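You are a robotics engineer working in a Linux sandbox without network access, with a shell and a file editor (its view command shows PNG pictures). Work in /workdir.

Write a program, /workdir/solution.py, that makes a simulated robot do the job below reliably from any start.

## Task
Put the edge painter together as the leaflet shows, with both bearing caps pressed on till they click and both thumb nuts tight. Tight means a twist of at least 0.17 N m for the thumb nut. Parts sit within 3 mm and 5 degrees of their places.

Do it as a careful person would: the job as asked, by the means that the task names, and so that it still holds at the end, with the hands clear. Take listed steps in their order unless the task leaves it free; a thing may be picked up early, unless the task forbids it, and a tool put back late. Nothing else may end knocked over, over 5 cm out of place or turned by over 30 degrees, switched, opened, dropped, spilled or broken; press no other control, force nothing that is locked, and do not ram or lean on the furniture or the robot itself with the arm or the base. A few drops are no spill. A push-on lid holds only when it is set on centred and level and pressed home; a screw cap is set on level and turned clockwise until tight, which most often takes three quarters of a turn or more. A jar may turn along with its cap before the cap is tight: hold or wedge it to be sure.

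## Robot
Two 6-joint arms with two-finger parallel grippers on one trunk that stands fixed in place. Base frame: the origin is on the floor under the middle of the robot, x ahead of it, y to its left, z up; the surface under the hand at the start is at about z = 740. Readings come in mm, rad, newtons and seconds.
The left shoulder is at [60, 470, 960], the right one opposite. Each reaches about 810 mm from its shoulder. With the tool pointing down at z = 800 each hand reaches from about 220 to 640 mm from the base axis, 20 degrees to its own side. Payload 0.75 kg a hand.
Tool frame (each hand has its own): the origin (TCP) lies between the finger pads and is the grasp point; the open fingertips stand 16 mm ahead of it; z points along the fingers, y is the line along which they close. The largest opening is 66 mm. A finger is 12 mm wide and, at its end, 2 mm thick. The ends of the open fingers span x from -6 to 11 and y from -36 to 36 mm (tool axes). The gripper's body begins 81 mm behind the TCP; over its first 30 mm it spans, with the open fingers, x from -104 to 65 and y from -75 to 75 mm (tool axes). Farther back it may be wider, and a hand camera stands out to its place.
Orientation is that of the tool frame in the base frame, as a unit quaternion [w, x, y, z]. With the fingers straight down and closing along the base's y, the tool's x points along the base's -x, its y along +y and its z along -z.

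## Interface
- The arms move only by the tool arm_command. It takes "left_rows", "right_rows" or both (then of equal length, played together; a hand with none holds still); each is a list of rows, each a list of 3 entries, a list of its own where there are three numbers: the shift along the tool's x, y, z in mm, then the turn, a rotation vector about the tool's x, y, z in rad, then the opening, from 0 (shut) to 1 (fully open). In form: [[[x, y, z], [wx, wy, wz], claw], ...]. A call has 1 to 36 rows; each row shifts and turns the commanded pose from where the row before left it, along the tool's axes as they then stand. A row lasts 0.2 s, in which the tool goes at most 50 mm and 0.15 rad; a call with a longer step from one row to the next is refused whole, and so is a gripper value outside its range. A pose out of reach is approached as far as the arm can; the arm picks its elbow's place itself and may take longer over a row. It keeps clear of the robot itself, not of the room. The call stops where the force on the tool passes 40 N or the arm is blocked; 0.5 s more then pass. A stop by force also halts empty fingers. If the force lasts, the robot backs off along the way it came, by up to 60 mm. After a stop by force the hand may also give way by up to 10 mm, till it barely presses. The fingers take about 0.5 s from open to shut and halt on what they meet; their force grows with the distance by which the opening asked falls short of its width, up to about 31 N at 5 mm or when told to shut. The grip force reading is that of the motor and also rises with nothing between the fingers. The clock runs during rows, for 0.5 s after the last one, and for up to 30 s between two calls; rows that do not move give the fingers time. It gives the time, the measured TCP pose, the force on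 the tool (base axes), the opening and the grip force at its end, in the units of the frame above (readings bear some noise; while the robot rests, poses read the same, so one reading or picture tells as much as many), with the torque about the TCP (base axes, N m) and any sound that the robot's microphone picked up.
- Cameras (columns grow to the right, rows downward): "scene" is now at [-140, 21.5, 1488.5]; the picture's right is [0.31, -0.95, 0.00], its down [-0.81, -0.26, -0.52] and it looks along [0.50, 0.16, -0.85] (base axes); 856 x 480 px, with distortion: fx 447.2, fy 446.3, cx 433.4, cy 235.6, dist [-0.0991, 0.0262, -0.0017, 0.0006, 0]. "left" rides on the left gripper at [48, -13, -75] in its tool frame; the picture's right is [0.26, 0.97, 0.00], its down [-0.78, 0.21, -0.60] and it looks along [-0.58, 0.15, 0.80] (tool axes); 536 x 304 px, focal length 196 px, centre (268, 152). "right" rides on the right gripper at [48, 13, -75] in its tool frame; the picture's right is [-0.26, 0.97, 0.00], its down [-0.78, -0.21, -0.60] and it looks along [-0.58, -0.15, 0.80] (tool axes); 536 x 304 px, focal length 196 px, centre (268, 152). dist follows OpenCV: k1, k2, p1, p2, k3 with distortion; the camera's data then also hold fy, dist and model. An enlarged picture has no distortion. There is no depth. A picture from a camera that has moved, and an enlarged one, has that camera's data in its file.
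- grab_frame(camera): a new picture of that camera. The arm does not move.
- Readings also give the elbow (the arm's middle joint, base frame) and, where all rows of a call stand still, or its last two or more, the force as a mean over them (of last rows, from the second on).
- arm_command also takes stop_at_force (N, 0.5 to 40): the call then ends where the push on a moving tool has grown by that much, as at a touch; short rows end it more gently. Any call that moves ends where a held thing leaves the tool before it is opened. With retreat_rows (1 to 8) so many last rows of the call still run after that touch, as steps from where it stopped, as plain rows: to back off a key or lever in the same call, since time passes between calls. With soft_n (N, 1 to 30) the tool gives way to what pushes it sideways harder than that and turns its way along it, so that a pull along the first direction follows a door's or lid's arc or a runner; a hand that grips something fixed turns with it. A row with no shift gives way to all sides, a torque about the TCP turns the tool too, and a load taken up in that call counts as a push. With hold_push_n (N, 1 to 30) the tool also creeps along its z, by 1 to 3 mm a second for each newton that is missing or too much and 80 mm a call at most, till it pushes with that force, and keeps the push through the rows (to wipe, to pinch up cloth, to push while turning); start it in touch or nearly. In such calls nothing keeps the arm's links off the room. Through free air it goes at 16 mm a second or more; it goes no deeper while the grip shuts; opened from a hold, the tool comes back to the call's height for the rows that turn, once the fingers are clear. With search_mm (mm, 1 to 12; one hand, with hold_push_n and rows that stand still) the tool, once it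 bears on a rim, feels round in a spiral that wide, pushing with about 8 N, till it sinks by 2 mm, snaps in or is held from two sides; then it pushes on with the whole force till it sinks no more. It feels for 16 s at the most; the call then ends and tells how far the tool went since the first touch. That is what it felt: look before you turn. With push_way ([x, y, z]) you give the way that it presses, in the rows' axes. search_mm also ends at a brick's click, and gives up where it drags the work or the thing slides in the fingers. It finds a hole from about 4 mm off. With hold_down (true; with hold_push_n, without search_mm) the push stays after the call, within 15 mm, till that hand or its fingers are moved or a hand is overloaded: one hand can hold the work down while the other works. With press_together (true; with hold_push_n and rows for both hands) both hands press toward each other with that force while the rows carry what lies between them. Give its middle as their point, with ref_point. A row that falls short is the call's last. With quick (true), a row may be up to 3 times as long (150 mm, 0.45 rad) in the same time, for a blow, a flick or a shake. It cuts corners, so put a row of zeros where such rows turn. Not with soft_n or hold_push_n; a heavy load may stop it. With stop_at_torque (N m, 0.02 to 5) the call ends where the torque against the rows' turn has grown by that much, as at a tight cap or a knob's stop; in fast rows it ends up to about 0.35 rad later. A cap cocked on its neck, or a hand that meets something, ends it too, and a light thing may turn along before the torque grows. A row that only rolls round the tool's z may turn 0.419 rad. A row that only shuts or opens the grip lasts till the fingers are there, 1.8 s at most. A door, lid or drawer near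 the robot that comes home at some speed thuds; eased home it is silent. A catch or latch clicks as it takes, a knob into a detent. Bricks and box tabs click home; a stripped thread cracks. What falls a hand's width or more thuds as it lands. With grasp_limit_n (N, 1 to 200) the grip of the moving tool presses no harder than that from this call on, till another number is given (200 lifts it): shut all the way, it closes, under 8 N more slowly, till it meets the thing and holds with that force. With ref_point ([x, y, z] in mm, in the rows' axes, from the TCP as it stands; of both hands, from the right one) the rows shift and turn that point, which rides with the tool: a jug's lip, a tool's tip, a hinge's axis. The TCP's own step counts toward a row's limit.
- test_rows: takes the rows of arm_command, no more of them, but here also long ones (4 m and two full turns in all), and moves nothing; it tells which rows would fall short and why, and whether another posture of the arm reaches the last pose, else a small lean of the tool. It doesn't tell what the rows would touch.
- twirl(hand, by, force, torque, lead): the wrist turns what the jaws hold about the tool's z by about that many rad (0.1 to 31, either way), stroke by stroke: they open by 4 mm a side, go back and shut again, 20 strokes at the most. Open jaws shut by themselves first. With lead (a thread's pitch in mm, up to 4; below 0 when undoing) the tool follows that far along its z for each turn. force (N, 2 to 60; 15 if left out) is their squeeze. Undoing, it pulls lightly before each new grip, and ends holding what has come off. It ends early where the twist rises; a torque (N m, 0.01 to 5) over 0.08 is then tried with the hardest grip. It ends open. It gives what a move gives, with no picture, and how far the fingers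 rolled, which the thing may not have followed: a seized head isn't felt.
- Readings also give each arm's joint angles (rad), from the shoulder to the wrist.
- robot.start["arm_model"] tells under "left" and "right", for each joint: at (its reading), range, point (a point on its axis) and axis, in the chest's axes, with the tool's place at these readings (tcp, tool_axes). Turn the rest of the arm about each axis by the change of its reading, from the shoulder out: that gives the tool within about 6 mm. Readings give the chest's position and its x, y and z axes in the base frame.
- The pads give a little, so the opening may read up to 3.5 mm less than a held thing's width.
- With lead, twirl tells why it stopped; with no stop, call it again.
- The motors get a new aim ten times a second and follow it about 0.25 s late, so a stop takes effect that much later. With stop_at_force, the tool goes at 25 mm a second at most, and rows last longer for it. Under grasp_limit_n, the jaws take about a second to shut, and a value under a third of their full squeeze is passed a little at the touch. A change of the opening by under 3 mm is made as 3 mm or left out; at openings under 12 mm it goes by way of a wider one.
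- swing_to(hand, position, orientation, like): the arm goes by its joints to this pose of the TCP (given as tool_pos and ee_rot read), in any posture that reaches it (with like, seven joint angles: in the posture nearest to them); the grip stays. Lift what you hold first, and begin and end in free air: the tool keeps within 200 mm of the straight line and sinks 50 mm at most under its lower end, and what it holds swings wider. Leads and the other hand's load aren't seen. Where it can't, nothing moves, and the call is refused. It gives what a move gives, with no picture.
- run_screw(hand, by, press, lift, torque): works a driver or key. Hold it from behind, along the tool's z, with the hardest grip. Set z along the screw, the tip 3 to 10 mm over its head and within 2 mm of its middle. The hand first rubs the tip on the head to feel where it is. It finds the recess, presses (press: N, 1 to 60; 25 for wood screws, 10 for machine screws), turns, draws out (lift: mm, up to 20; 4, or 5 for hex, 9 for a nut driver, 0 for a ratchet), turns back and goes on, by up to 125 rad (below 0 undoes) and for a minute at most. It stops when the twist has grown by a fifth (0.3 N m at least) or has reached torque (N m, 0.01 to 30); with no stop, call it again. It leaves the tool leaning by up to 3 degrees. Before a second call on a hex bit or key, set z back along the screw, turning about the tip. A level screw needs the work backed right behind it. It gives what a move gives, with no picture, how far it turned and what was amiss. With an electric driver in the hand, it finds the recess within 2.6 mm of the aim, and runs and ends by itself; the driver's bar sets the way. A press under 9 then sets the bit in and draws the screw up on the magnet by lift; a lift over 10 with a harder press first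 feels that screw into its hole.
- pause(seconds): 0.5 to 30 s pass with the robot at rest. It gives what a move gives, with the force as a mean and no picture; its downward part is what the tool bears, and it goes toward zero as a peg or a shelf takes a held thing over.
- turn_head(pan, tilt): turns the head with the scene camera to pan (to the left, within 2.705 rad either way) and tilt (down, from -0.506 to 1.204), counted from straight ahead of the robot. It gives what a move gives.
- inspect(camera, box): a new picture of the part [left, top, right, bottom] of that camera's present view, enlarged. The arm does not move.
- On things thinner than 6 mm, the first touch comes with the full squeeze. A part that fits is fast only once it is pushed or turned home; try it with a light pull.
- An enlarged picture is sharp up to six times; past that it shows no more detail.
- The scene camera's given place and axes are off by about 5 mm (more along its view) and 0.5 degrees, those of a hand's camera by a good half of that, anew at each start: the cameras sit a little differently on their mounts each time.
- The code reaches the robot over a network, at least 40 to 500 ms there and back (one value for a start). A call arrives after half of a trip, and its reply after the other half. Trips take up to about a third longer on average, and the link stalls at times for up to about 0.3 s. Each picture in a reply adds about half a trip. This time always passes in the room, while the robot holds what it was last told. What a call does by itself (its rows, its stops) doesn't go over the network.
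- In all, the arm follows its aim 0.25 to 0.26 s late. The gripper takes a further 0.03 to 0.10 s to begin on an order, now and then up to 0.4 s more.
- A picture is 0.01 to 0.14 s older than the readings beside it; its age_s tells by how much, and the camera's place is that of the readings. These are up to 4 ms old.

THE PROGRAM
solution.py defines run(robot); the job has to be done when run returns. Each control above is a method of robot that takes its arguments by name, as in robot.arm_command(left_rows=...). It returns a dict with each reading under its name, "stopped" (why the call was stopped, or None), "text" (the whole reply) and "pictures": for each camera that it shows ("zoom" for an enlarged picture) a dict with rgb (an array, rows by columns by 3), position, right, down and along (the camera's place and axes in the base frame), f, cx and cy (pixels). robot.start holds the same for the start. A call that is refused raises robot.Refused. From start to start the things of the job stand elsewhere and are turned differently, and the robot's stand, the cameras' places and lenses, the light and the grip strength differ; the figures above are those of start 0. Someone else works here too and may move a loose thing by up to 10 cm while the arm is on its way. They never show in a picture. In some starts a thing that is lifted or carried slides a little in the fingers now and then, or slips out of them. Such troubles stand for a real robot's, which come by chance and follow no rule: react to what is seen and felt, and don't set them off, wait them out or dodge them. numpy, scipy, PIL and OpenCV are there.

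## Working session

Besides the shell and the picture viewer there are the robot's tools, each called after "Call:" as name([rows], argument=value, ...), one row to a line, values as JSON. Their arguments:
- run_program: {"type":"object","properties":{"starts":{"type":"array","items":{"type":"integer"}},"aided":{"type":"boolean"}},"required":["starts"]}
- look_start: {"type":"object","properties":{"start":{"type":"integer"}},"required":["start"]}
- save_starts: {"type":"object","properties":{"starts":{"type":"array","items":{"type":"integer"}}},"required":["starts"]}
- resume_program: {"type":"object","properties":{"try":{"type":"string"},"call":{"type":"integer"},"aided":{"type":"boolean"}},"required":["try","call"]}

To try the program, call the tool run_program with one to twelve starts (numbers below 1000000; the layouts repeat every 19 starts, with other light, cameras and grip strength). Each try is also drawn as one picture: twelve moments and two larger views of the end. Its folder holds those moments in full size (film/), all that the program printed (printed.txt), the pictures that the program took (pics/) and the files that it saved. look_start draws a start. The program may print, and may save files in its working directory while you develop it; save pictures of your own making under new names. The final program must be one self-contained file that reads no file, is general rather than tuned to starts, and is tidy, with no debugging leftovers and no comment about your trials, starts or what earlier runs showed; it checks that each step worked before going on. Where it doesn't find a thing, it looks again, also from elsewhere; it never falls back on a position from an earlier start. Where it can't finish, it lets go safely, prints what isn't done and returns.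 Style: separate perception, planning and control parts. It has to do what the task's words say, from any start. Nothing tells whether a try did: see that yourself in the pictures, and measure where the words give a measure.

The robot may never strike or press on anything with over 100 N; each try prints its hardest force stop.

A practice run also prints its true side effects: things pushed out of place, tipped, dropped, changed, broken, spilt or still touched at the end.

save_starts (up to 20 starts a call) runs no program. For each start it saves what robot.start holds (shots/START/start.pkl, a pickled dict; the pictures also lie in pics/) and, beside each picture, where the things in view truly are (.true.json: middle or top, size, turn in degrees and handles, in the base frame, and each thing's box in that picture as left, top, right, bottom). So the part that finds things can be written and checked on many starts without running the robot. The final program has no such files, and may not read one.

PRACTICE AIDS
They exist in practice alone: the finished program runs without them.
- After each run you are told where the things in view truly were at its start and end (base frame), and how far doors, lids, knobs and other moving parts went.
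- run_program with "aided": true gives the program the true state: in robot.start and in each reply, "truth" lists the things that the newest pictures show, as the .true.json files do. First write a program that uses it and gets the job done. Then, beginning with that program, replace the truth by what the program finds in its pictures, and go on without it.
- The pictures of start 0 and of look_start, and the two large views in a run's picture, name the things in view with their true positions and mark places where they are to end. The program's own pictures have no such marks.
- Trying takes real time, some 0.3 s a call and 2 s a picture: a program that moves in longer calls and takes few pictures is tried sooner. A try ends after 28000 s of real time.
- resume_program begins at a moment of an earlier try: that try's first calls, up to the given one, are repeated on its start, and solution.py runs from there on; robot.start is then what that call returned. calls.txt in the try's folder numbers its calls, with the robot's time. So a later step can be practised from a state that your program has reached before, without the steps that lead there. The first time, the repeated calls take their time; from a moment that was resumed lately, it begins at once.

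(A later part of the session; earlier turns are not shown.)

```bash
cd /workdir; cat src/j_plan.py
```

```text
# ======================================================================== planning

class Move:
    """One transfer of a thing: which arm takes it with which of its grips, and its goal, a pose on the table or a seat.

    A thing that is hard to reach is taken askew, so that the closing fingers turn it a little on the table. One that
    is hemmed in is taken snugly, with fingers that are barely wider than it.
    """

    def __init__(self, thing, arm, grip, goal, seat=None, skew=0.0, snug=False):
        self.thing, self.arm, self.goal, self.seat, self.skew, self.snug = thing, arm, goal, seat, skew, snug
        self.grip, self.width = thing.kind.grips[grip], thing.kind.widths[grip]
        self.wide = min(self.width + (5 if snug else 12) + 25 * abs(skew), Gripper.WIDEST)
        self.parting = min(self.width + 5, Gripper.WIDEST)

    def taking(self, place):
        """The pose of the tool that takes the thing from a place."""
        return skewed(place, self.skew) @ self.grip


def skewed(place, angle):
    return nudged(place, np.r_[np.zeros(5), angle])


def strain(q):
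    """How badly postures suit fine work: a stretched elbow, a straight wrist, joints near their ends."""
    return (((1.2 - q[..., 2]) / 0.3).clip(0) ** 2 + ((0.7 - q[..., 4]) / 0.3).clip(0) ** 2 + ((q[..., 4] - 1.9) / 0.2).clip(0) ** 2
            + ((np.abs(q[..., 3]) - 0.7) / 0.5).clip(0) ** 2 + ((np.abs(q[..., 5]) - 2.5) / 0.4).clip(0) ** 2)


def frame_gap(places, points):
    """How far the nearest of the points keeps from the frame's foot at each of its poses."""
    local = apply(np.linalg.inv(places), points)[..., :2]
    return np.linalg.norm((np.abs(local) - FRAME_FOOT).clip(0), axis=-1).min(-1)


def upright(arm, point, roll):
    """The pose of the tool at a point, pointing straight down, in which its last joint reads roll."""
    tool = pose(point, OVERTURNED[:3, :3])
    return tool @ turn(EZ, arm.linkage.side * (np.nan_to_num(arm.calibration.joints(tool)[5]) - roll))


class Planner:
    """Chooses arms, grips, resting places and views."""
    TRANSFER, STEEPEST, SKEWS = 6.0, 53 * DEG, np.array([-16, -8, 8, 16, 0]) * DEG
    PROBES = np.vstack([corners((-104, -75, -120), (65, 75, -81)), corners((-24, -50, -53), (25, 50, -37))])

    def __init__(self, world, arms):
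        self.world, self.arms = world, arms
        self.random = np.random.default_rng(0)

    def _costs(self, kind, places):
        """The cost of holding a thing at each place with each arm and grip; infinite where that can't be."""
        tools = np.asarray(places)[:, None] @ kind.grips
        lean = np.arccos((-tools[..., 2, 2]).clip(-1, 1))
        possible = (lean < self.STEEPEST) & (np.abs(tools[..., 2, 1]) < 0.2)
        possible[possible] = self.world.room(apply(tools[possible], self.PROBES)).min(1) > 4
        costs = np.full((len(places), len(self.arms), len(kind.grips)), np.inf)
        for k, arm in enumerate(self.arms):
            q = arm.calibration.rough_joints(tools[possible])
            raised = arm.calibration.rough_joints(shift(z=50) @ tools[possible])
            good = arm.linkage.allows(q, 0.025) & arm.linkage.allows(raised)
            costs[:, k][possible] = np.where(good, strain(q) + (lean[possible] / (22 * DEG)) ** 2, np.inf)
        return costs + kind.dislikes

    def _has_room(self, move, place, taking, standing):
        """Whether the open hand can come to the thing at a place to take it, or else leave it there."""
        hand = Gripper.shape(move.wide if taking else move.parting)
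        least = 2.0 if move.seat is None and not move.snug else 2.5 if move.thing.kind is DECK else 0.5
        for back in (0, 20, 45):
            tool = (move.taking(place) if taking else place @ move.grip) @ shift(z=-back)
            if (self.world.room(apply(tool, hand.skin)).min() < 0.8 or self.world.clearance(hand, tool, standing) < least
                    or hand.clearance(move.thing.kind.shape, inv(tool) @ place) < 0.5 + abs(move.skew) * 3):
                return False
        return True

    def _widened(self, move, standing):
        """The move, with fingers that part as far at its goal as there is room for."""
        for extra in (14, 11, 8, 5):
            move.parting = min(move.width + extra, Gripper.WIDEST)
            if self._has_room(move, move.goal, False, standing):
                break
        return move

    def _stages(self, thing, path):
        """Poses on the own mat in which the thing may be put down, off the path that the frame is to take."""
        spots = apply(self.world.mat, grid((-175, -210), (125, 210), 20).reshape(-1, 3))
        spots = spots[spots[:, 0] > 240 + thing.kind.radius / 2]
        outlines = np.vstack([apply(other.pose, shape.skin[::3])[:, :2] for other, shape in self.world.standing(thing)])
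        gaps = np.linalg.norm(spots[:, None, :2] - outlines, axis=2).min(1)
        gaps = np.minimum(gaps, [frame_gap(path, spot[None]).min() - 10 for spot in spots]) - thing.kind.radius
        spots = spots[gaps > np.clip(np.sort(gaps)[-25], 8, 35)]
        return [pose(spot, rot(EZ * yaw)) @ rest for spot in self.random.permutation(spots)[:40] for rest in thing.kind.stages
                for yaw in np.arange(8) * np.pi / 4]

    def _cheapest_chain(self, costs, goals, direct):
        """The holds, each (place, arm, grip), that lead from one of the last places, by way of the middle ones, to one of
        the first few, the goals. Unless direct, only the way to the best of the middle ones."""
        first = len(costs) - len(self.SKEWS)
        worth = np.r_[np.zeros(goals), np.full(len(costs) - goals, np.inf)]
        for _ in range(3):
            worth[goals:first] = (costs[goals:first] + (costs + worth[:, None, None]).min(0)).min((1, 2)) + self.TRANSFER
        if not direct:
            worth[:goals], worth[goals:first] = np.inf, np.minimum(worth[goals:first], 100)
        onward, places, chain = costs + worth[:, None, None], np.arange(first, len(costs)), []
        while places[0] >= goals and len(chain) < (8 if direct else 2):
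            total = costs[places] + onward.min(0)
            if np.isinf(total.min()):
                return None
            k, arm, grip = np.unravel_index(total.argmin(), total.shape)
            chain += [(places[k], arm, grip), (onward[:, arm, grip].argmin(), arm, grip)]
            places = [chain[-1][0]]
        return chain

    def next_move(self, thing, direct=True, path=None):
        """The first transfer of the cheapest chain that brings a thing to its seat. Unless direct, it ends on the table.

        The hand keeps as far from the leaflets as it can.
        """
        for snug, line in itertools.product((False, True), World.LEAFLET_LINES):
            self.world.leaflet_line = line
            move = self._first_move(thing, direct, path, snug)
            if move:
                return move
        self.world.leaflet_line = World.LEAFLET_LINES[0]
        raise Trouble("there is no way to move the " + thing.kind.name)

    def _first_move(self, thing, direct, path, snug):
        kind, standing = thing.kind, self.world.standing(thing)
        path = self.world.frame.pose[None] if path is None else path
        seats = self.world.open_seats(kind)
        places = [*(path[-1] @ seats), *self._stages(thing, path)]
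        first, checked = len(places), set()
        skews = np.r_[np.zeros(first), self.SKEWS]
        costs = self._costs(kind, places + [skewed(thing.pose, skew) for skew in self.SKEWS])
        places += [thing.pose] * len(self.SKEWS)
        costs[:len(seats)] = costs[:len(seats)] * (3 + costs[:len(seats)]) + kind.misfits
        costs[len(seats):first] += 10 * (kind is ROLLER)
        costs[first:-1] += np.inf if kind is ROLLER else 5 + 20 * np.abs(skews[first:-1, None, None])
        costs[first:] += self.random.uniform(0, 2 * min(thing.failures, 3) + 1e-3, costs[first:].shape)
        for k, arm in enumerate(self.arms):
            if arm.load is thing:
                misses = np.abs(arm.hold @ kind.grips - np.eye(4))[:, :3] @ (30, 30, 30, 1)
                grip = (misses.sum(1) + np.abs(kind.widths - arm.load_width)).argmin()
                costs[first:] = np.inf
                costs[-1, k, grip] = 0
                checked.add((len(places) - 1, grip, True))
        for _ in range(600):
            chain = self._cheapest_chain(costs, len(seats), direct)
            if chain is None:
                return None
            moves = [Move(thing, self.arms[arm], grip, places[at], seats[at] if at < len(seats) else None, skews[at], snug and at >= first)
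                     for at, arm, grip in chain]
            for (at, _, grip), move, taking in zip(chain, moves, itertools.cycle((True, False))):
                if (at, grip, taking) not in checked and not self._has_room(move, move.goal, taking, standing):
                    costs[at, :, grip] = np.inf
                    break
                checked.add((at, grip, taking))
            else:
                moves[0].goal, moves[0].seat = moves[1].goal, moves[1].seat
                return self._widened(moves[0], standing)

    def _building_prices(self, sites):
        """How hard it is to put the remaining parts on the frame at each site."""
        prices = np.zeros(len(sites))
        for thing in self.world.things:
            if thing.kind in SEATS and not thing.done:
                seats, options = apply(sites, np.array(SEATS[thing.kind])[:, :3, 3]), []
                for arm in self.arms:
                    q = arm.calibration.rough_joints(poses(seats + 10 * EZ, np.broadcast_to(OVERTURNED[:3, :3], seats.shape + (3,))))
                    stretch = ((np.linalg.norm((seats - arm.linkage.shoulder)[..., :2], axis=-1) - 535) / 25).clip(0) ** 2
                    if thing.kind in (NUT, CAP):
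                        stretch = np.where(q[..., 2] > 0.7, 2 * stretch, np.inf)
                    far = thing.loose and norm((thing.pose[:3, 3] - arm.linkage.shoulder)[:2]) > 620
                    options.append(stretch + far * (25 if thing.kind is ROLLER else self.TRANSFER / 2))
                prices += np.min(options, 0).mean(1)
        return prices

    def drag(self):
        """The move that drags the frame to the best site to build on, its path, and the things that must first be taken
        out of its way. There is no move if it may stay."""
        world, frame = self.world, self.world.frame
        steps = np.array(list(itertools.product(range(-195, 196, 15), range(-195, 196, 15), range(-60, 61, 12))))
        parts = steps[:, None] * np.linspace(0, 1, 13)[:, None]
        turns = Rotation.from_rotvec(parts.reshape(-1, 3)[:, 2:] * DEG * EZ).as_matrix().reshape(parts.shape + (3,))
        paths, moving = poses(frame.pose[:3, 3] + parts * (1, 1, 0), turns @ frame.pose[:3, :3]), steps.any(1)
        feet = apply(paths[:, -1], corners((-80, -42, 0), (80, 42, 0)))
        inside = (np.abs(apply(inv(world.mat), feet)[..., :2] - (-17, 0)) < (168, 255)).all((1, 2)) & (feet[..., 0].min(1) > 230)
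        effort = 8 + np.hypot(steps[:, 0], steps[:, 1]) / 30 + np.abs(steps[:, 2]) / 15
        prices = self._building_prices(paths[:, -1]) + moving * effort
        kept = np.isfinite(prices) & (inside | ~moving)
        paths, prices, moving, blocks = paths[kept], prices[kept], moving[kept], {}
        for thing, shape in world.standing(frame):
            outline = apply(thing.pose, shape.skin)
            outline = outline[ConvexHull(outline[:, :2]).vertices]
            gaps = frame_gap(paths, np.linspace(outline, np.roll(outline, 1, 0), 3).reshape(-1, 3))
            blocks[thing] = moving & (gaps.min(1) < np.minimum(14, gaps[:, 0] - 0.5))
            removal = np.inf if thing.kind in (CRADLE, ROLLER) else self.TRANSFER + 2 * thing.failures
            prices += np.where(blocks[thing], removal, np.minimum(((35 - gaps[:, -1]) / 12).clip(0) ** 2, 5))
        for site in np.argsort(prices)[:300]:
            if np.isinf(prices[site]):
                break
            if not moving[site]:
                return None, None, []
            in_way = [thing for thing, blocked in blocks.items() if blocked[site]]
            standing = [pair for pair in world.standing(frame) if pair[0] not in in_way]
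            costs = self._costs(FRAME, paths[site, ::6]).max(0)
            for arm, grip in zip(*np.unravel_index(np.argsort(costs, None)[:min(np.isfinite(costs).sum(), 4)], costs.shape)):
                move = Move(frame, self.arms[arm], grip, paths[site, -1])
                if all(self._has_room(move, place, True, standing) for place in paths[site, ::6]):
                    return self._widened(move, standing), paths[site], in_way
        raise Trouble("the frame can't be brought within reach")

    def presser(self, seat):
        """The arm that can best press on a cap at this seat, and the tool's pose on the frame with its fingertips on the cap."""
        outward, options = np.sign(seat[1, 3]) * EY, []
        for arm, way in itertools.product(self.arms, (-outward, outward)):
            axes = np.column_stack([way, np.cross(-EZ, way), -EZ])
            grip = pose(seat[:3, 3] + 6 * EZ + 0.7 * outward - axes @ Gripper.TIP, axes)
            q = arm.calibration.joints(self.world.frame.pose @ grip)
            if arm.linkage.allows(q):
                options.append((strain(q) + (way @ outward > 0) * (0.3 + 9 * self.world.deck.done) + 0.2 * arm.parked, arm, grip))
        if not options:
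            raise Trouble("no hand can press on the bearing cap")
        return min(options, key=lambda option: option[0])[1:]

    def turner(self, point):
        """The arm that can best turn a nut at this point."""
        strains = [strain(arm.calibration.joints(upright(arm, point, 0.0))) for arm in self.arms]
        return self.arms[np.nan_to_num(strains, nan=np.inf).argmin()]

    def _views(self, arm, targets, distance, lean):
        """Poses above all things in which the arm's camera looks at the targets from this far, and their strains."""
        count = len(targets)
        axes = (Rotation.from_rotvec(self.random.normal(0, lean * DEG, (count, 3)) * (1, 1, 0))
                * Rotation.from_rotvec(self.random.uniform(-np.pi, np.pi, (count, 1)) * EZ)).as_matrix() @ OVERTURNED[:3, :3]
        tools = poses(targets - (axes @ apply(arm.mount, np.reshape(distance, (-1, 1)) * EZ)[..., None])[..., 0], axes)
        q, skin = arm.calibration.rough_joints(tools), apply(tools, Gripper.shape(Gripper.WIDEST).skin[::3])
        good = arm.linkage.allows(q, 0.15) & (skin[..., 2].min(1) > World.ABOVE_ALL - 8) & (self.world.room(skin).min(1) > 30)
        return tools[good], strain(q[good])

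    def calibration_view(self, arm, first):
        """A good view of the mat in which the arm's calibration is least sure of itself. The first is high and upright."""
        targets = apply(self.world.mat, self.random.uniform((-110, -180, 0), (50, 180, 0), (1500, 3)))
        tools, strains = self._views(arm, targets, *((355, 4) if first else (255, 18)))
        steep = (tools @ arm.mount)[:, 2, 2] < -0.7
        tools = tools[np.argsort(np.maximum(strains, 1) + 9 * ~steep, kind="stable")[:25]]
        return max(tools, key=lambda tool: np.trace(arm.calibration.camera(arm.calibration.rough_joints(tool), arm.mount)[1][:3, :3]))

    def view(self, thing, point, distance, facing=EZ):
        """The arm and pose for a clear look at a point of a thing from about the side to which it is facing, and its cost."""
        options = []
        for arm in (arm for arm in self.arms if arm.load is None):
            tools, strains = self._views(arm, np.tile(point, (600, 1)), distance * self.random.uniform(1, 1.2, (600, 1)), 16)
            eyes = (tools @ arm.mount)[:, :3, 3]
            askance, low = (0.75 - unit(eyes - point) @ facing).clip(0), eyes[:, 2] - point[2] < 0.6 * distance
            costs = strains + 20 * askance + 3 * low + 0.5 * arm.parked
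            for other, shape in self.world.standing(thing):
                costs += 6 * shape.hides(apply(inv(other.pose), eyes), apply(inv(other.pose), point))
            options += [(arm, tool, cost) for tool, cost in zip(tools, costs)]
        return min(options, key=lambda option: option[2], default=(None, None, np.inf))
```

```bash
cd /workdir; cat src/g_find.py src/h_sight.py
```

```text
class Finder:
    """Searches one picture for loose things: first for their colours, then for their edges."""
    STEP, SURE = 2.0, 0.6
    LEDGES = (12, 15, 53)  # heights of the frame's foot, the trough's floor and the deck, on which a dropped thing may lie
    AREA = grid((-230, -380), (230, 350), STEP)

    def __init__(self, picture, camera, world, hiders):
        self.picture, self.camera, self.world, self.mat = picture, camera, world, world.mat
        self.hiders = [Body(b.shape, b.pose, shown=False) for b in hiders]
        self.view = inv(camera.pose @ picture.drift)
        bare = apply(self.mat, grid((-180, -220), (160, 220), 10).reshape(-1, 3))
        bare = bare[self._in_view(bare)]
        grey = np.median(self._at(picture.rgb, bare) if len(bare) > 20 else picture.rgb.reshape(-1, 3), 0)
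        red, green, blue = np.moveaxis(np.log((cv2.GaussianBlur(picture.rgb, (0, 0), 0.8) + 6) / (grey + 6)), -1, 0)
        self.colours = np.dstack([(red + green + blue) / 3, red - green, green - blue])

    def _at(self, image, points):
        pixels = self.picture.project(apply(self.view, points))
        return self.picture.sample(image, pixels if points.ndim > 2 else pixels[None]).reshape(points.shape[:-1] + image.shape[2:])

    def _in_view(self, points):
        seen = apply(self.view, points)
        visible = (seen[:, 2] > 25) & self.picture.contains(self.picture.project(seen))
        for body in self.hiders + [self.camera] * (self.camera.shape is not None):
            keep = np.flatnonzero(visible)
            visible[keep] = ~body.shape.hides(apply(inv(body.pose), points[keep]), inv(self.view @ body.pose)[:3, 3])
        return visible

    def _likeness(self, kind):
        """How well each pixel has the kind's colour, but for those of seated parts of the same colour."""
        misses = [(((self.colours - middle) / tolerance) ** 4).sum(2) for middle, tolerance in kind.colour.reshape(-1, 2, 3)]
        likeness, frame = np.exp(-0.7 * np.min(misses, 0)).astype(np.float32), self.world.frame
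        for thing in self.world.things:
            if thing.seat is not None and frame.pose is not None and np.array_equal(thing.kind.colour, kind.colour):
                skin = apply(self.view @ frame.pose @ thing.seat, thing.kind.shape.skin)
                if skin[:, 2].min() > 25:
                    cv2.fillConvexPoly(likeness, cv2.convexHull(self.picture.project(skin).astype(np.int32)), 0.0)
        return likeness

    def _at_workplace(self, points):
        """Whether points lie clear of the leaflets and of the neighbours' work."""
        x, y, _ = np.moveaxis(apply(inv(self.mat), points), -1, 0)
        return (x < 230) & (y < 304) & (y > -350)

    def seeds(self, kind, level, frame):
        """The points of the table, or of the frame at a level above it, at which the kind's footprint best covers its colour."""
        height = min(apply(kind.rests[0], kind.shape.skin)[:, 2].mean(), 12)
        points = apply(self.mat, self.AREA + (level + height) * EZ)
        plan = self._at(self._likeness(kind), points)
        coloured = plan > 0.2
        coloured[coloured] = self._in_view(points[coloured])
        plan, heat = plan * coloured, np.zeros_like(plan)
        half = self.STEP * int(kind.radius / self.STEP + 8)
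        cells = grid((-half, -half), (half, half), self.STEP)
        for yaw in kind.headings(kind.rests[0])[::2]:
            back = inv(turn(EZ, yaw) @ kind.rests[0])
            inside = kind.shape.hides(apply(back, cells.reshape(-1, 3)), apply(back, 1e5 * EZ))
            inside = inside.reshape(cells.shape[:2]).astype(np.float32)
            rim = cv2.dilate(inside, np.ones((11, 11))) - cv2.dilate(inside, np.ones((5, 5)))
            heat = np.maximum(heat, cv2.filter2D(plan, -1, inside / inside.sum() - rim / rim.sum()))
        heat *= (np.abs(apply(inv(frame), points)[..., :2]) < FRAME_FOOT).all(-1) if level else self._at_workplace(points)
        seeds, least = [], max(0.12, 0.25 * heat.max())
        while len(seeds) < (4 if level else 9) and heat.max() > least:
            row, column = np.unravel_index(heat.argmax(), heat.shape)
            seeds.append(points[row, column] - height * EZ)
            cv2.circle(heat, (int(column), int(row)), int(kind.radius / self.STEP) + 1, 0.0, -1)
        return seeds

    def _guesses(self, kind, rest, seed):
        """The two poses near the seed in which the edges of a thing in this rest agree best with the picture."""
        span = 6 + 0.25 * kind.radius
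        steps = np.linspace(-span, span, 2 * int(span / 2.2) + 1)
        shifts = np.array([shift(x, y) for x in steps for y in steps])
        reach = int(np.clip(2.2 * self.picture.f / apply(self.view, seed)[2], 2, 10))
        stride = 1 + len(kind.shape.samples) // 250
        middle = (apply(rest, kind.shape.skin).max(0) + apply(rest, kind.shape.skin).min(0)) * (0.5, 0.5, 0)
        options = []
        for yaw in kind.headings(rest):
            place = pose(seed, rot(EZ * yaw)) @ pose(-middle) @ rest
            trace = Traces(self.picture, self.camera, [Body(kind.shape, place)] + self.hiders, 0, stride)
            if len(trace.body) > 10:
                scores = self.picture.agreement(self.view @ shifts @ place, trace.points, trace.direction, trace.weight, reach)
                options.append((scores.max(), shifts[scores.argmax()] @ place))
        return [place for _, place in sorted(options, key=lambda option: -option[0])[:2]]

    def _overlap(self, body, likeness):
        """How well the body's silhouette and the patch of its colour cover each other, from 0 to 1."""
        eye, skin = inv(self.view)[:3, 3], apply(body.pose, body.shape.skin)
        level = skin[:, 2].min() + 0.5
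        shadow = eye + (skin - eye) * (eye[2] - level) / np.maximum(eye[2] - skin[:, 2:], 20)
        low, high = shadow.min(0)[:2] - 5, shadow.max(0)[:2] + 5
        points = grid(low, high, (high - low).max() / 45).reshape(-1, 3) + level * EZ
        points = points[self._in_view(points)]
        if len(points) < 50:
            return 0.0
        covered, colour = body.shape.hides(apply(inv(body.pose), points), apply(inv(body.pose), eye)), self._at(likeness, points)
        return (covered * colour).sum() / (np.maximum(covered, colour).sum() + 1e-6)

    def _plausible(self, body, raised):
        """Whether a body lies at the workplace and within no other thing and, if it is raised, on one of them."""
        room = min([body.shape.clearance(other.shape, inv(body.pose) @ other.pose) for other in self.hiders], default=np.inf)
        return self._at_workplace(body.pose[:3, 3]) and room > -2 and (room < 2 or not raised)

    def _fitted(self, body):
        """Fits a body, and gives a score for its edges."""
        fit([self.picture], self.camera, [body] + self.hiders, (3.0, 1.8, 1.1))
        return body.support * body.count / (body.count + 4)

    def fits(self, kind, seed):
        """Bodies fitted near the seed in each of the kind's rests, with scores for their edges."""
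        for rank, rest in enumerate(kind.rests):
            for guess in self._guesses(kind, rest, seed):
                body = Body(kind.shape, guess, spread((4, 4, 0.1), (0.1, 0.1, 8)))
                score = self._fitted(body) - 0.04 * (rank > 0)
                if self._plausible(body, seed[2] > World.TABLE + 8):
                    yield body, score

    def taken_seat(self, kind, frame):
        """The open seat on which a thing of the kind rests, if there is one."""
        likeness = self._likeness(kind)
        for seat in {tuple(seat[:3, 3]): seat for seat in self.world.open_seats(kind)}.values():
            seat = shift(z=REST_HEIGHT.get(kind, 0)) @ seat
            body = Body(kind.shape, frame @ seat, spread(1, 2))
            score = self._fitted(body) + 0.5 * (self._overlap(body, likeness) - 0.6)
            note("   at seat", kind.name, offset(body.pose, frame @ seat), body.support, body.count, score)
            if score > self.SURE and norm(offset(body.pose, frame @ seat)[:3]) < 4:
                self.hiders.append(Body(body.shape, body.pose, shown=False))
                return seat

    def take(self, kind, shunned=(), frame=None):
        """Finds one thing of the kind, away from the shunned points, and gives its pose. From then on it hides others.

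        Given the frame's pose, it is also sought on the frame's ledges and at the height of its seat.
        """
        likeness, best, best_score, levels = self._likeness(kind), None, self.SURE, [0]
        if frame is not None:
            seat_level = apply(SEATS[kind][0], kind.shape.skin)[:, 2].min()
            levels = sorted({*self.LEDGES, round(seat_level)}) + levels
        for level, seed in ((level, seed) for level in levels for seed in self.seeds(kind, level, frame)):
            if level == 0 and best_score > 0.8:
                break
            for body, score in self.fits(kind, seed):
                score += 0.5 * (self._overlap(body, likeness) - 0.6)
                note("   guess", kind.name, level, apply(inv(self.mat), body.pose[:3, 3]), body.support, body.count, score)
                if score > best_score and all(norm(body.pose[:3, 3] - point) > 12 for point in shunned):
                    best, best_score = body, score
        if best:
            self.hiders.append(Body(best.shape, best.pose, shown=False))
            return best.pose


def find_mat(picture):
    """The pose of this workplace's mat in a picture of the scene camera, roughly."""
    places = np.array([pose((x, y, World.TABLE), rot(EZ * yaw * DEG))
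                       for x in range(320, 600, 6) for y in range(-220, 260, 6) for yaw in range(-8, 9, 2)])
    samples = MAT_OUTLINE.samples[::3]
    return places[picture.agreement(inv(picture.camera) @ places, samples[:, :3], samples[:, 3:6], samples[:, 13], 3).argmax()]


def zoom_box(picture, points, most):
    """A box of the picture's own proportions round points that are given in the camera's axes."""
    pixels = picture.project(points).clip(0, picture.size)
    low, high = pixels.min(0), pixels.max(0)
    size = picture.size * np.clip(((high - low) / picture.size).max(), 1 / most, 0.6)
    corner = ((low + high - size) / 2).clip(0, picture.size - size)
    return [int(v) for v in (*corner, *(corner + size))]


class Sight:
    """Takes pictures and keeps the world up to date. Each look through a hand's camera also corrects that arm's calibration."""
    FOUND, GOOD, SURE, CLEAR = 0.45, 0.6, 0.64, 0.75

    def __init__(self, robot, world):
        self.robot, self.world = robot, world
        self.scene_camera = None
        self.pictures, self.camera, self.bodies = None, None, None

    def _whole(self, camera):
        return Picture(self.robot.grab_frame(camera=camera)["pictures"][camera])

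    def _enlarged(self, camera, whole, points):
        zoom = Picture(self.robot.inspect(camera=camera, box=zoom_box(whole, points, 4))["pictures"]["zoom"])
        zoom.drift = inv(whole.camera) @ zoom.camera
        return zoom

    def _find_mat(self, whole, plate):
        """Finds the mat, and with it the scene camera's true pose."""
        mounting, loose = spread((5, 5, 7), 0.5, whole.camera), spread((12, 12, 0.1), (0.05, 0.05, 1.5))
        camera, outline = Body(None, whole.camera, mounting), Body(MAT_OUTLINE, find_mat(whole), loose)
        fit([whole], camera, [outline, plate], (4.0, 2.5, 1.5))
        zoom = self._enlarged("scene", whole, apply(inv(camera.pose) @ outline.pose, corners((-200, -370, 0), (200, 330, 30))))
        fits = [(Body(None, camera.pose, mounting), Body(MAT, outline.pose @ shift(x), loose)) for x in range(-16, 25, 8)]
        for camera, mat in fits:
            camera.prior = whole.camera
            fit([whole, zoom], camera, [mat, plate], (3.0, 1.8, 1.1))
        camera, mat = max(fits, key=lambda pair: pair[1].support)
        note("mat", mat.pose[:2, 3], mat.support)
        if mat.support < 0.55:
            raise Trouble("the mat is not to be seen")
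        self.world.mat, self.scene_camera = mat.pose, camera.pose
        return zoom

    def survey(self):
        """Looks over the workplace with the scene camera: checks the things that are known, and seeks the lost ones."""
        world, whole, plate = self.world, self._whole("scene"), Body(PLATE, np.eye(4), shown=False)
        if world.mat is None:
            zoom = self._find_mat(whole, plate)
        else:
            zoom = self._enlarged("scene", whole, apply(inv(self.scene_camera) @ world.mat, corners((-200, -370, 0), (200, 330, 30))))
        standing = world.standing()
        camera = Body(None, self.scene_camera, spread(1, 0.1))
        bodies = [Body(shape, thing.pose, thing.covariance + spread((1, 1, 0), (0, 0, 1))) for thing, shape in standing]
        fit([zoom], camera, [Body(MAT, world.mat), plate] + bodies, (3.0, 1.8, 1.1))
        for (thing, _), body in zip(standing, bodies):
            if body.count >= 25 and body.support < 0.5:
                note("survey misses", thing.kind.name, body.support, body.count)
                thing.lose()
        self._seek(zoom, Body(None, camera.pose), [plate], True)

    def _seek(self, picture, camera, hiders, wary):
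        """Seeks the lost things in a picture; if wary, not where a closer look has found nothing."""
        world = self.world
        lost = world.lost()
        if not lost:
            return
        finder = Finder(picture, camera, world, hiders + [Body(shape, thing.pose) for thing, shape in world.standing()])
        for thing in lost:
            if thing is world.cradle and world.roller in lost:
                place = finder.take(FULL_CRADLE)
                if place is not None:
                    thing.put(place, 2, 3)
                    world.roller.put(place @ IN_CRADLE, 2, 3)
            if thing is world.frame:
                self._seek_frame(finder)
            elif thing.pose is None:
                self._seek_part(finder, thing, thing.empty_places if wary else ())
            thing.examined = thing.pose is not None and self._plain(thing)
            note("found", thing.kind.name, thing.pose is not None and thing.pose[:3, 3], thing.pose is not None and thing.pose[2, :3])

    def _plain(self, thing):
        """Whether a find needs no closer look: it stands upright, is no cap, and can't be a drawing on the leaflet."""
        depth = (inv(self.world.mat) @ thing.pose)[0, 3]
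        return thing.kind is not CAP and thing.pose[2, 2] > 0.9 and depth < World.LEAFLET_LINES[0]

    def _seek_part(self, finder, thing, shunned):
        """Seeks a thing on the table. After trouble with it, it may also have come to lie on its seat or on the frame."""
        frame = self.world.frame.pose if thing.failures else None
        if frame is not None and (thing.kind is not WIPER or self.world.trough.done):
            thing.seat = finder.taken_seat(thing.kind, frame)
        place = finder.take(thing.kind, shunned, frame) if thing.seat is None else None
        if place is not None:
            thing.put(thing.likeliest(place), 2, 4)

    def _seek_frame(self, finder):
        """Seeks the frame with all that is seated on it."""
        frame = self.world.frame
        colours = [thing.kind.colour for thing in self.world.things if thing is frame or thing.seat is not None]
        headings = FRAME.twins[:1] if len(colours) > 1 else FRAME.twins
        place = finder.take(Kind(FRAME.name, self.world.assembly(), colours, FRAME.rests, twins=headings))
        if place is not None:
            frame.put(frame.likeliest(place), 2, 4)

    def seek_nearby(self):
        """Seeks the lost things in the last look."""
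        for picture in self.pictures[::-1]:
            self._seek(picture, Body(self.camera.shape, self.camera.pose), [], False)

    def _shoot(self, arm, focus):
        """A whole picture and an enlarged one of the focus, points in the tool's axes."""
        whole = self._whole(arm.hand)
        arm.note_camera(whole.camera)
        return [whole, self._enlarged(arm.hand, whole, apply(inv(arm.mount), focus))]

    def find_mount(self, arm):
        """Refines the camera's place on the hand from the edges of the fingers."""
        pictures = self._shoot(arm, corners((-5, -arm.gap / 2 - 6, -5), (12, arm.gap / 2 + 6, 20)))
        camera, fingers = Body(None, arm.mount, arm.mount_covariance), Body(Shape(1.5), np.eye(4))
        fingers.shape.samples = Gripper.shape(arm.gap).samples
        wide_fit(pictures, camera, [fingers], camera, 1000)
        note("mount", arm.hand, fingers.support, offset(camera.pose, arm.given_mount))
        if fingers.support > self.FOUND:
            arm.mount, arm.mount_covariance = camera.pose, camera.covariance

    @staticmethod
    def _hand(arm, loaded):
        hand = Shape(1).join(Gripper.shape(arm.gap), inv(arm.mount), False)
        return hand.join(arm.load.kind.shape, inv(arm.mount) @ arm.hold, False) if loaded else hand

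    def look(self, arm, focus, unsure=None):
        """Looks at the focus, points in the room, and tells each standing thing whether it was seen.

        A seated thing that is unsure has no say in where the frame stands.
        """
        world, pictures = self.world, self._shoot(arm, apply(inv(arm.tool()), focus))
        standing, hand, fits = world.standing(unsure), self._hand(arm, arm.load is not None), []
        for doubt in (0, 1, 4):
            arm.calibration.doubt(doubt)
            camera = Body(hand, *arm.calibration.camera(arm.q, arm.mount))
            things = {thing: Body(shape, thing.pose, thing.covariance) for thing, shape in standing}
            if unsure:
                things[unsure] = Body(unsure.kind.shape, world.frame.pose @ unsure.seat, shown=False)
            bodies = [Body(MAT, world.mat), *things.values()]
            if doubt or np.trace(camera.covariance[:3, :3]) > 3.0 ** 2:
                wide_fit(pictures, camera, bodies, camera)
            else:
                fit(pictures[:1], camera, bodies, (4.0, 2.5, 1.6))
                fit(pictures, camera, bodies, (3.0, 1.8, 1.1))
            leap = norm(offset(camera.pose, camera.prior)[:3]) * (doubt > 0 and arm.calibrated)
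            fits.append((max(camera.support, bodies[0].support * (bodies[0].count > 120)) - 0.008 * leap, camera, things))
            if fits[-1][0] > self.GOOD:
                break
        quality, camera, self.bodies = max(fits, key=lambda option: option[0])
        self.pictures, self.camera = pictures, camera
        if quality < self.FOUND or camera.count < 60:
            raise Trouble("the %s camera's view makes no sense" % arm.hand)
        arm.calibration.learn(arm.q, arm.mount, camera)
        for thing, body in self.bodies.items():
            self._adopt(thing, body)

    def _adopt(self, thing, body):
        thing.seen = body.count >= 20 and body.support > self.FOUND
        if thing.seen:
            thing.pose, thing.covariance = body.pose, body.covariance + spread((0.2, 0.2, 0.03), (0.03, 0.03, 0.15))

    def _others(self, thing):
        return [Body(body.shape, body.pose, shown=False) for other, body in self.bodies.items() if other is not thing]

    def _measure(self, thing, body, camera, wider, widest, enough=SURE):
        """Fits a body to the last look, first finely and then with wider spreads. A wider fit has to be clearly better."""
        pictures, others = self.pictures[::-1], self._others(thing)
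        near, far = Body(body.shape, body.pose, wider), Body(body.shape, body.pose, widest)
        fit(pictures, camera, [body] + others, (1.5, 1.1))
        fit(pictures, camera, [near] + others, (3.0, 1.8, 1.1))
        best = near if near.support > body.support + 0.05 else body
        if best.support < enough:
            wide_fit(pictures, camera, [far] + others, far, 4000)
        note("   measured", body.support, near.support, far.support)
        return far if far.support > max(best.support + 0.08, self.SURE) else best

    def look_at(self, arm, thing):
        """Looks at a standing thing, also if it has shifted a little. If it is not there, it is lost."""
        self.look(arm, thing.kind.box(thing.pose, 8))
        self.confirm(thing)

    def confirm(self, thing):
        """Makes sure that the last look showed a standing thing, and seeks it nearby if its edges were not clear."""
        body = self.bodies[thing]
        if body.support < self.CLEAR:
            again = Body(body.shape, body.prior, np.linalg.inv(body.information))
            other = self._measure(thing, again, Body(self.camera.shape, self.camera.pose),
                                  spread((2, 2, 0.1), (0.1, 0.1, 4)), spread((7, 7, 0.1), (0.1, 0.1, 10)))
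            if other.support > body.support + 0.04:
                note("sought", thing.kind.name, offset(other.pose, body.pose), body.support, other.support, other.count)
                body = self.bodies[thing] = other
                self._adopt(thing, body)
        if body.support < 0.5 or not thing.seen:
            thing.miss()
            raise Trouble("the %s is not where it was" % thing.kind.name)

    def watch_load(self, arm, lifted=True):
        """Looks at the thing in the hand and at what is round it, and measures how it is held."""
        thing = arm.load
        self.look(arm, thing.kind.box(arm.tool() @ arm.hold, 12))
        tool = self.camera.pose @ inv(arm.mount)
        if lifted:
            spreads = spread(0.15, 0.4), spread((1.0, 0.4, 1.0), (1.0, 2.0, 1.0), tool), spread((4, 1, 4), (3, 8, 3), tool)
        else:
            spreads = spread((1, 1, 0.12), 0.7), spread((1.5, 1.5, 0.2), 1.0), spread((3, 3, 1.5), 2.5)
        body = Body(thing.kind.shape, tool @ arm.hold, spreads[0])
        body = self._measure(thing, body, Body(self._hand(arm, False), self.camera.pose), *spreads[1:])
        note("hold", thing.kind.name, offset(inv(tool) @ body.pose, arm.hold), body.support, body.count)
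        if body.support < self.FOUND:
            raise Trouble("it is not to be seen how the %s is held" % thing.kind.name)
        arm.hold = inv(tool) @ body.pose

    def seat_error(self, arm, thing):
        """Looks at a thing that should be on its seat. Gives its measured pose on the frame, or None if it isn't seen."""
        frame = self.world.frame
        self.look(arm, thing.kind.box(frame.pose @ thing.seat, 10), thing)
        self.confirm(frame)
        body = Body(thing.kind.shape, frame.pose @ thing.seat, spread(0.8, 1.5))
        body = self._measure(thing, body, Body(self.camera.shape, self.camera.pose), spread(1.5, 2.5), spread(5, 10), 0.78)
        note("seated", thing.kind.name, offset(inv(frame.pose) @ body.pose, thing.seat), body.support, body.count)
        return inv(frame.pose) @ body.pose if body.support > 0.55 and body.count >= 20 else None

    def rest_of(self, arm, thing):
        """Looks closely at a thing to tell on which side it lies."""
        self.look(arm, thing.kind.box(thing.pose, 14))
        finder = Finder(self.pictures[1], Body(self.camera.shape, self.camera.pose), self.world, self._others(thing))
        foot = np.r_[thing.pose[:2, 3], apply(thing.pose, thing.kind.shape.skin)[:, 2].min()]
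        body, score = max(finder.fits(thing.kind, foot), key=lambda pair: pair[1], default=(None, 0))
        note("rest", thing.kind.name, score, body and body.pose[2, :3])
        if score > 0.55:
            body.pose = thing.likeliest(body.pose)
            self._adopt(thing, body)
            self.bodies[thing] = body
        self.confirm(thing)

    def hole_shade(self, place):
        """How bright the holes of a cap at this pose are against their face in the last look; None if that is not in view."""
        zoom = self.pictures[1]
        view = inv(self.camera.pose @ zoom.drift) @ place
        if -unit(inv(view)[:3, 3])[2] < 0.35:
            return None
        patch = grid((-1.2, -1.2), (1.2, 1.2), 0.4).reshape(-1, 3)
        light = [zoom.sample(zoom.rgb, zoom.project(apply(view, patch + (x, 0, -6)))[None]).mean() + 3 for x in (-9, 9, -3, 3)]
        note("holes", np.array(light), -unit(inv(view)[:3, 3])[2], max(light[:2]) / min(light[2:]))
        return max(light[:2]) / min(light[2:])
```

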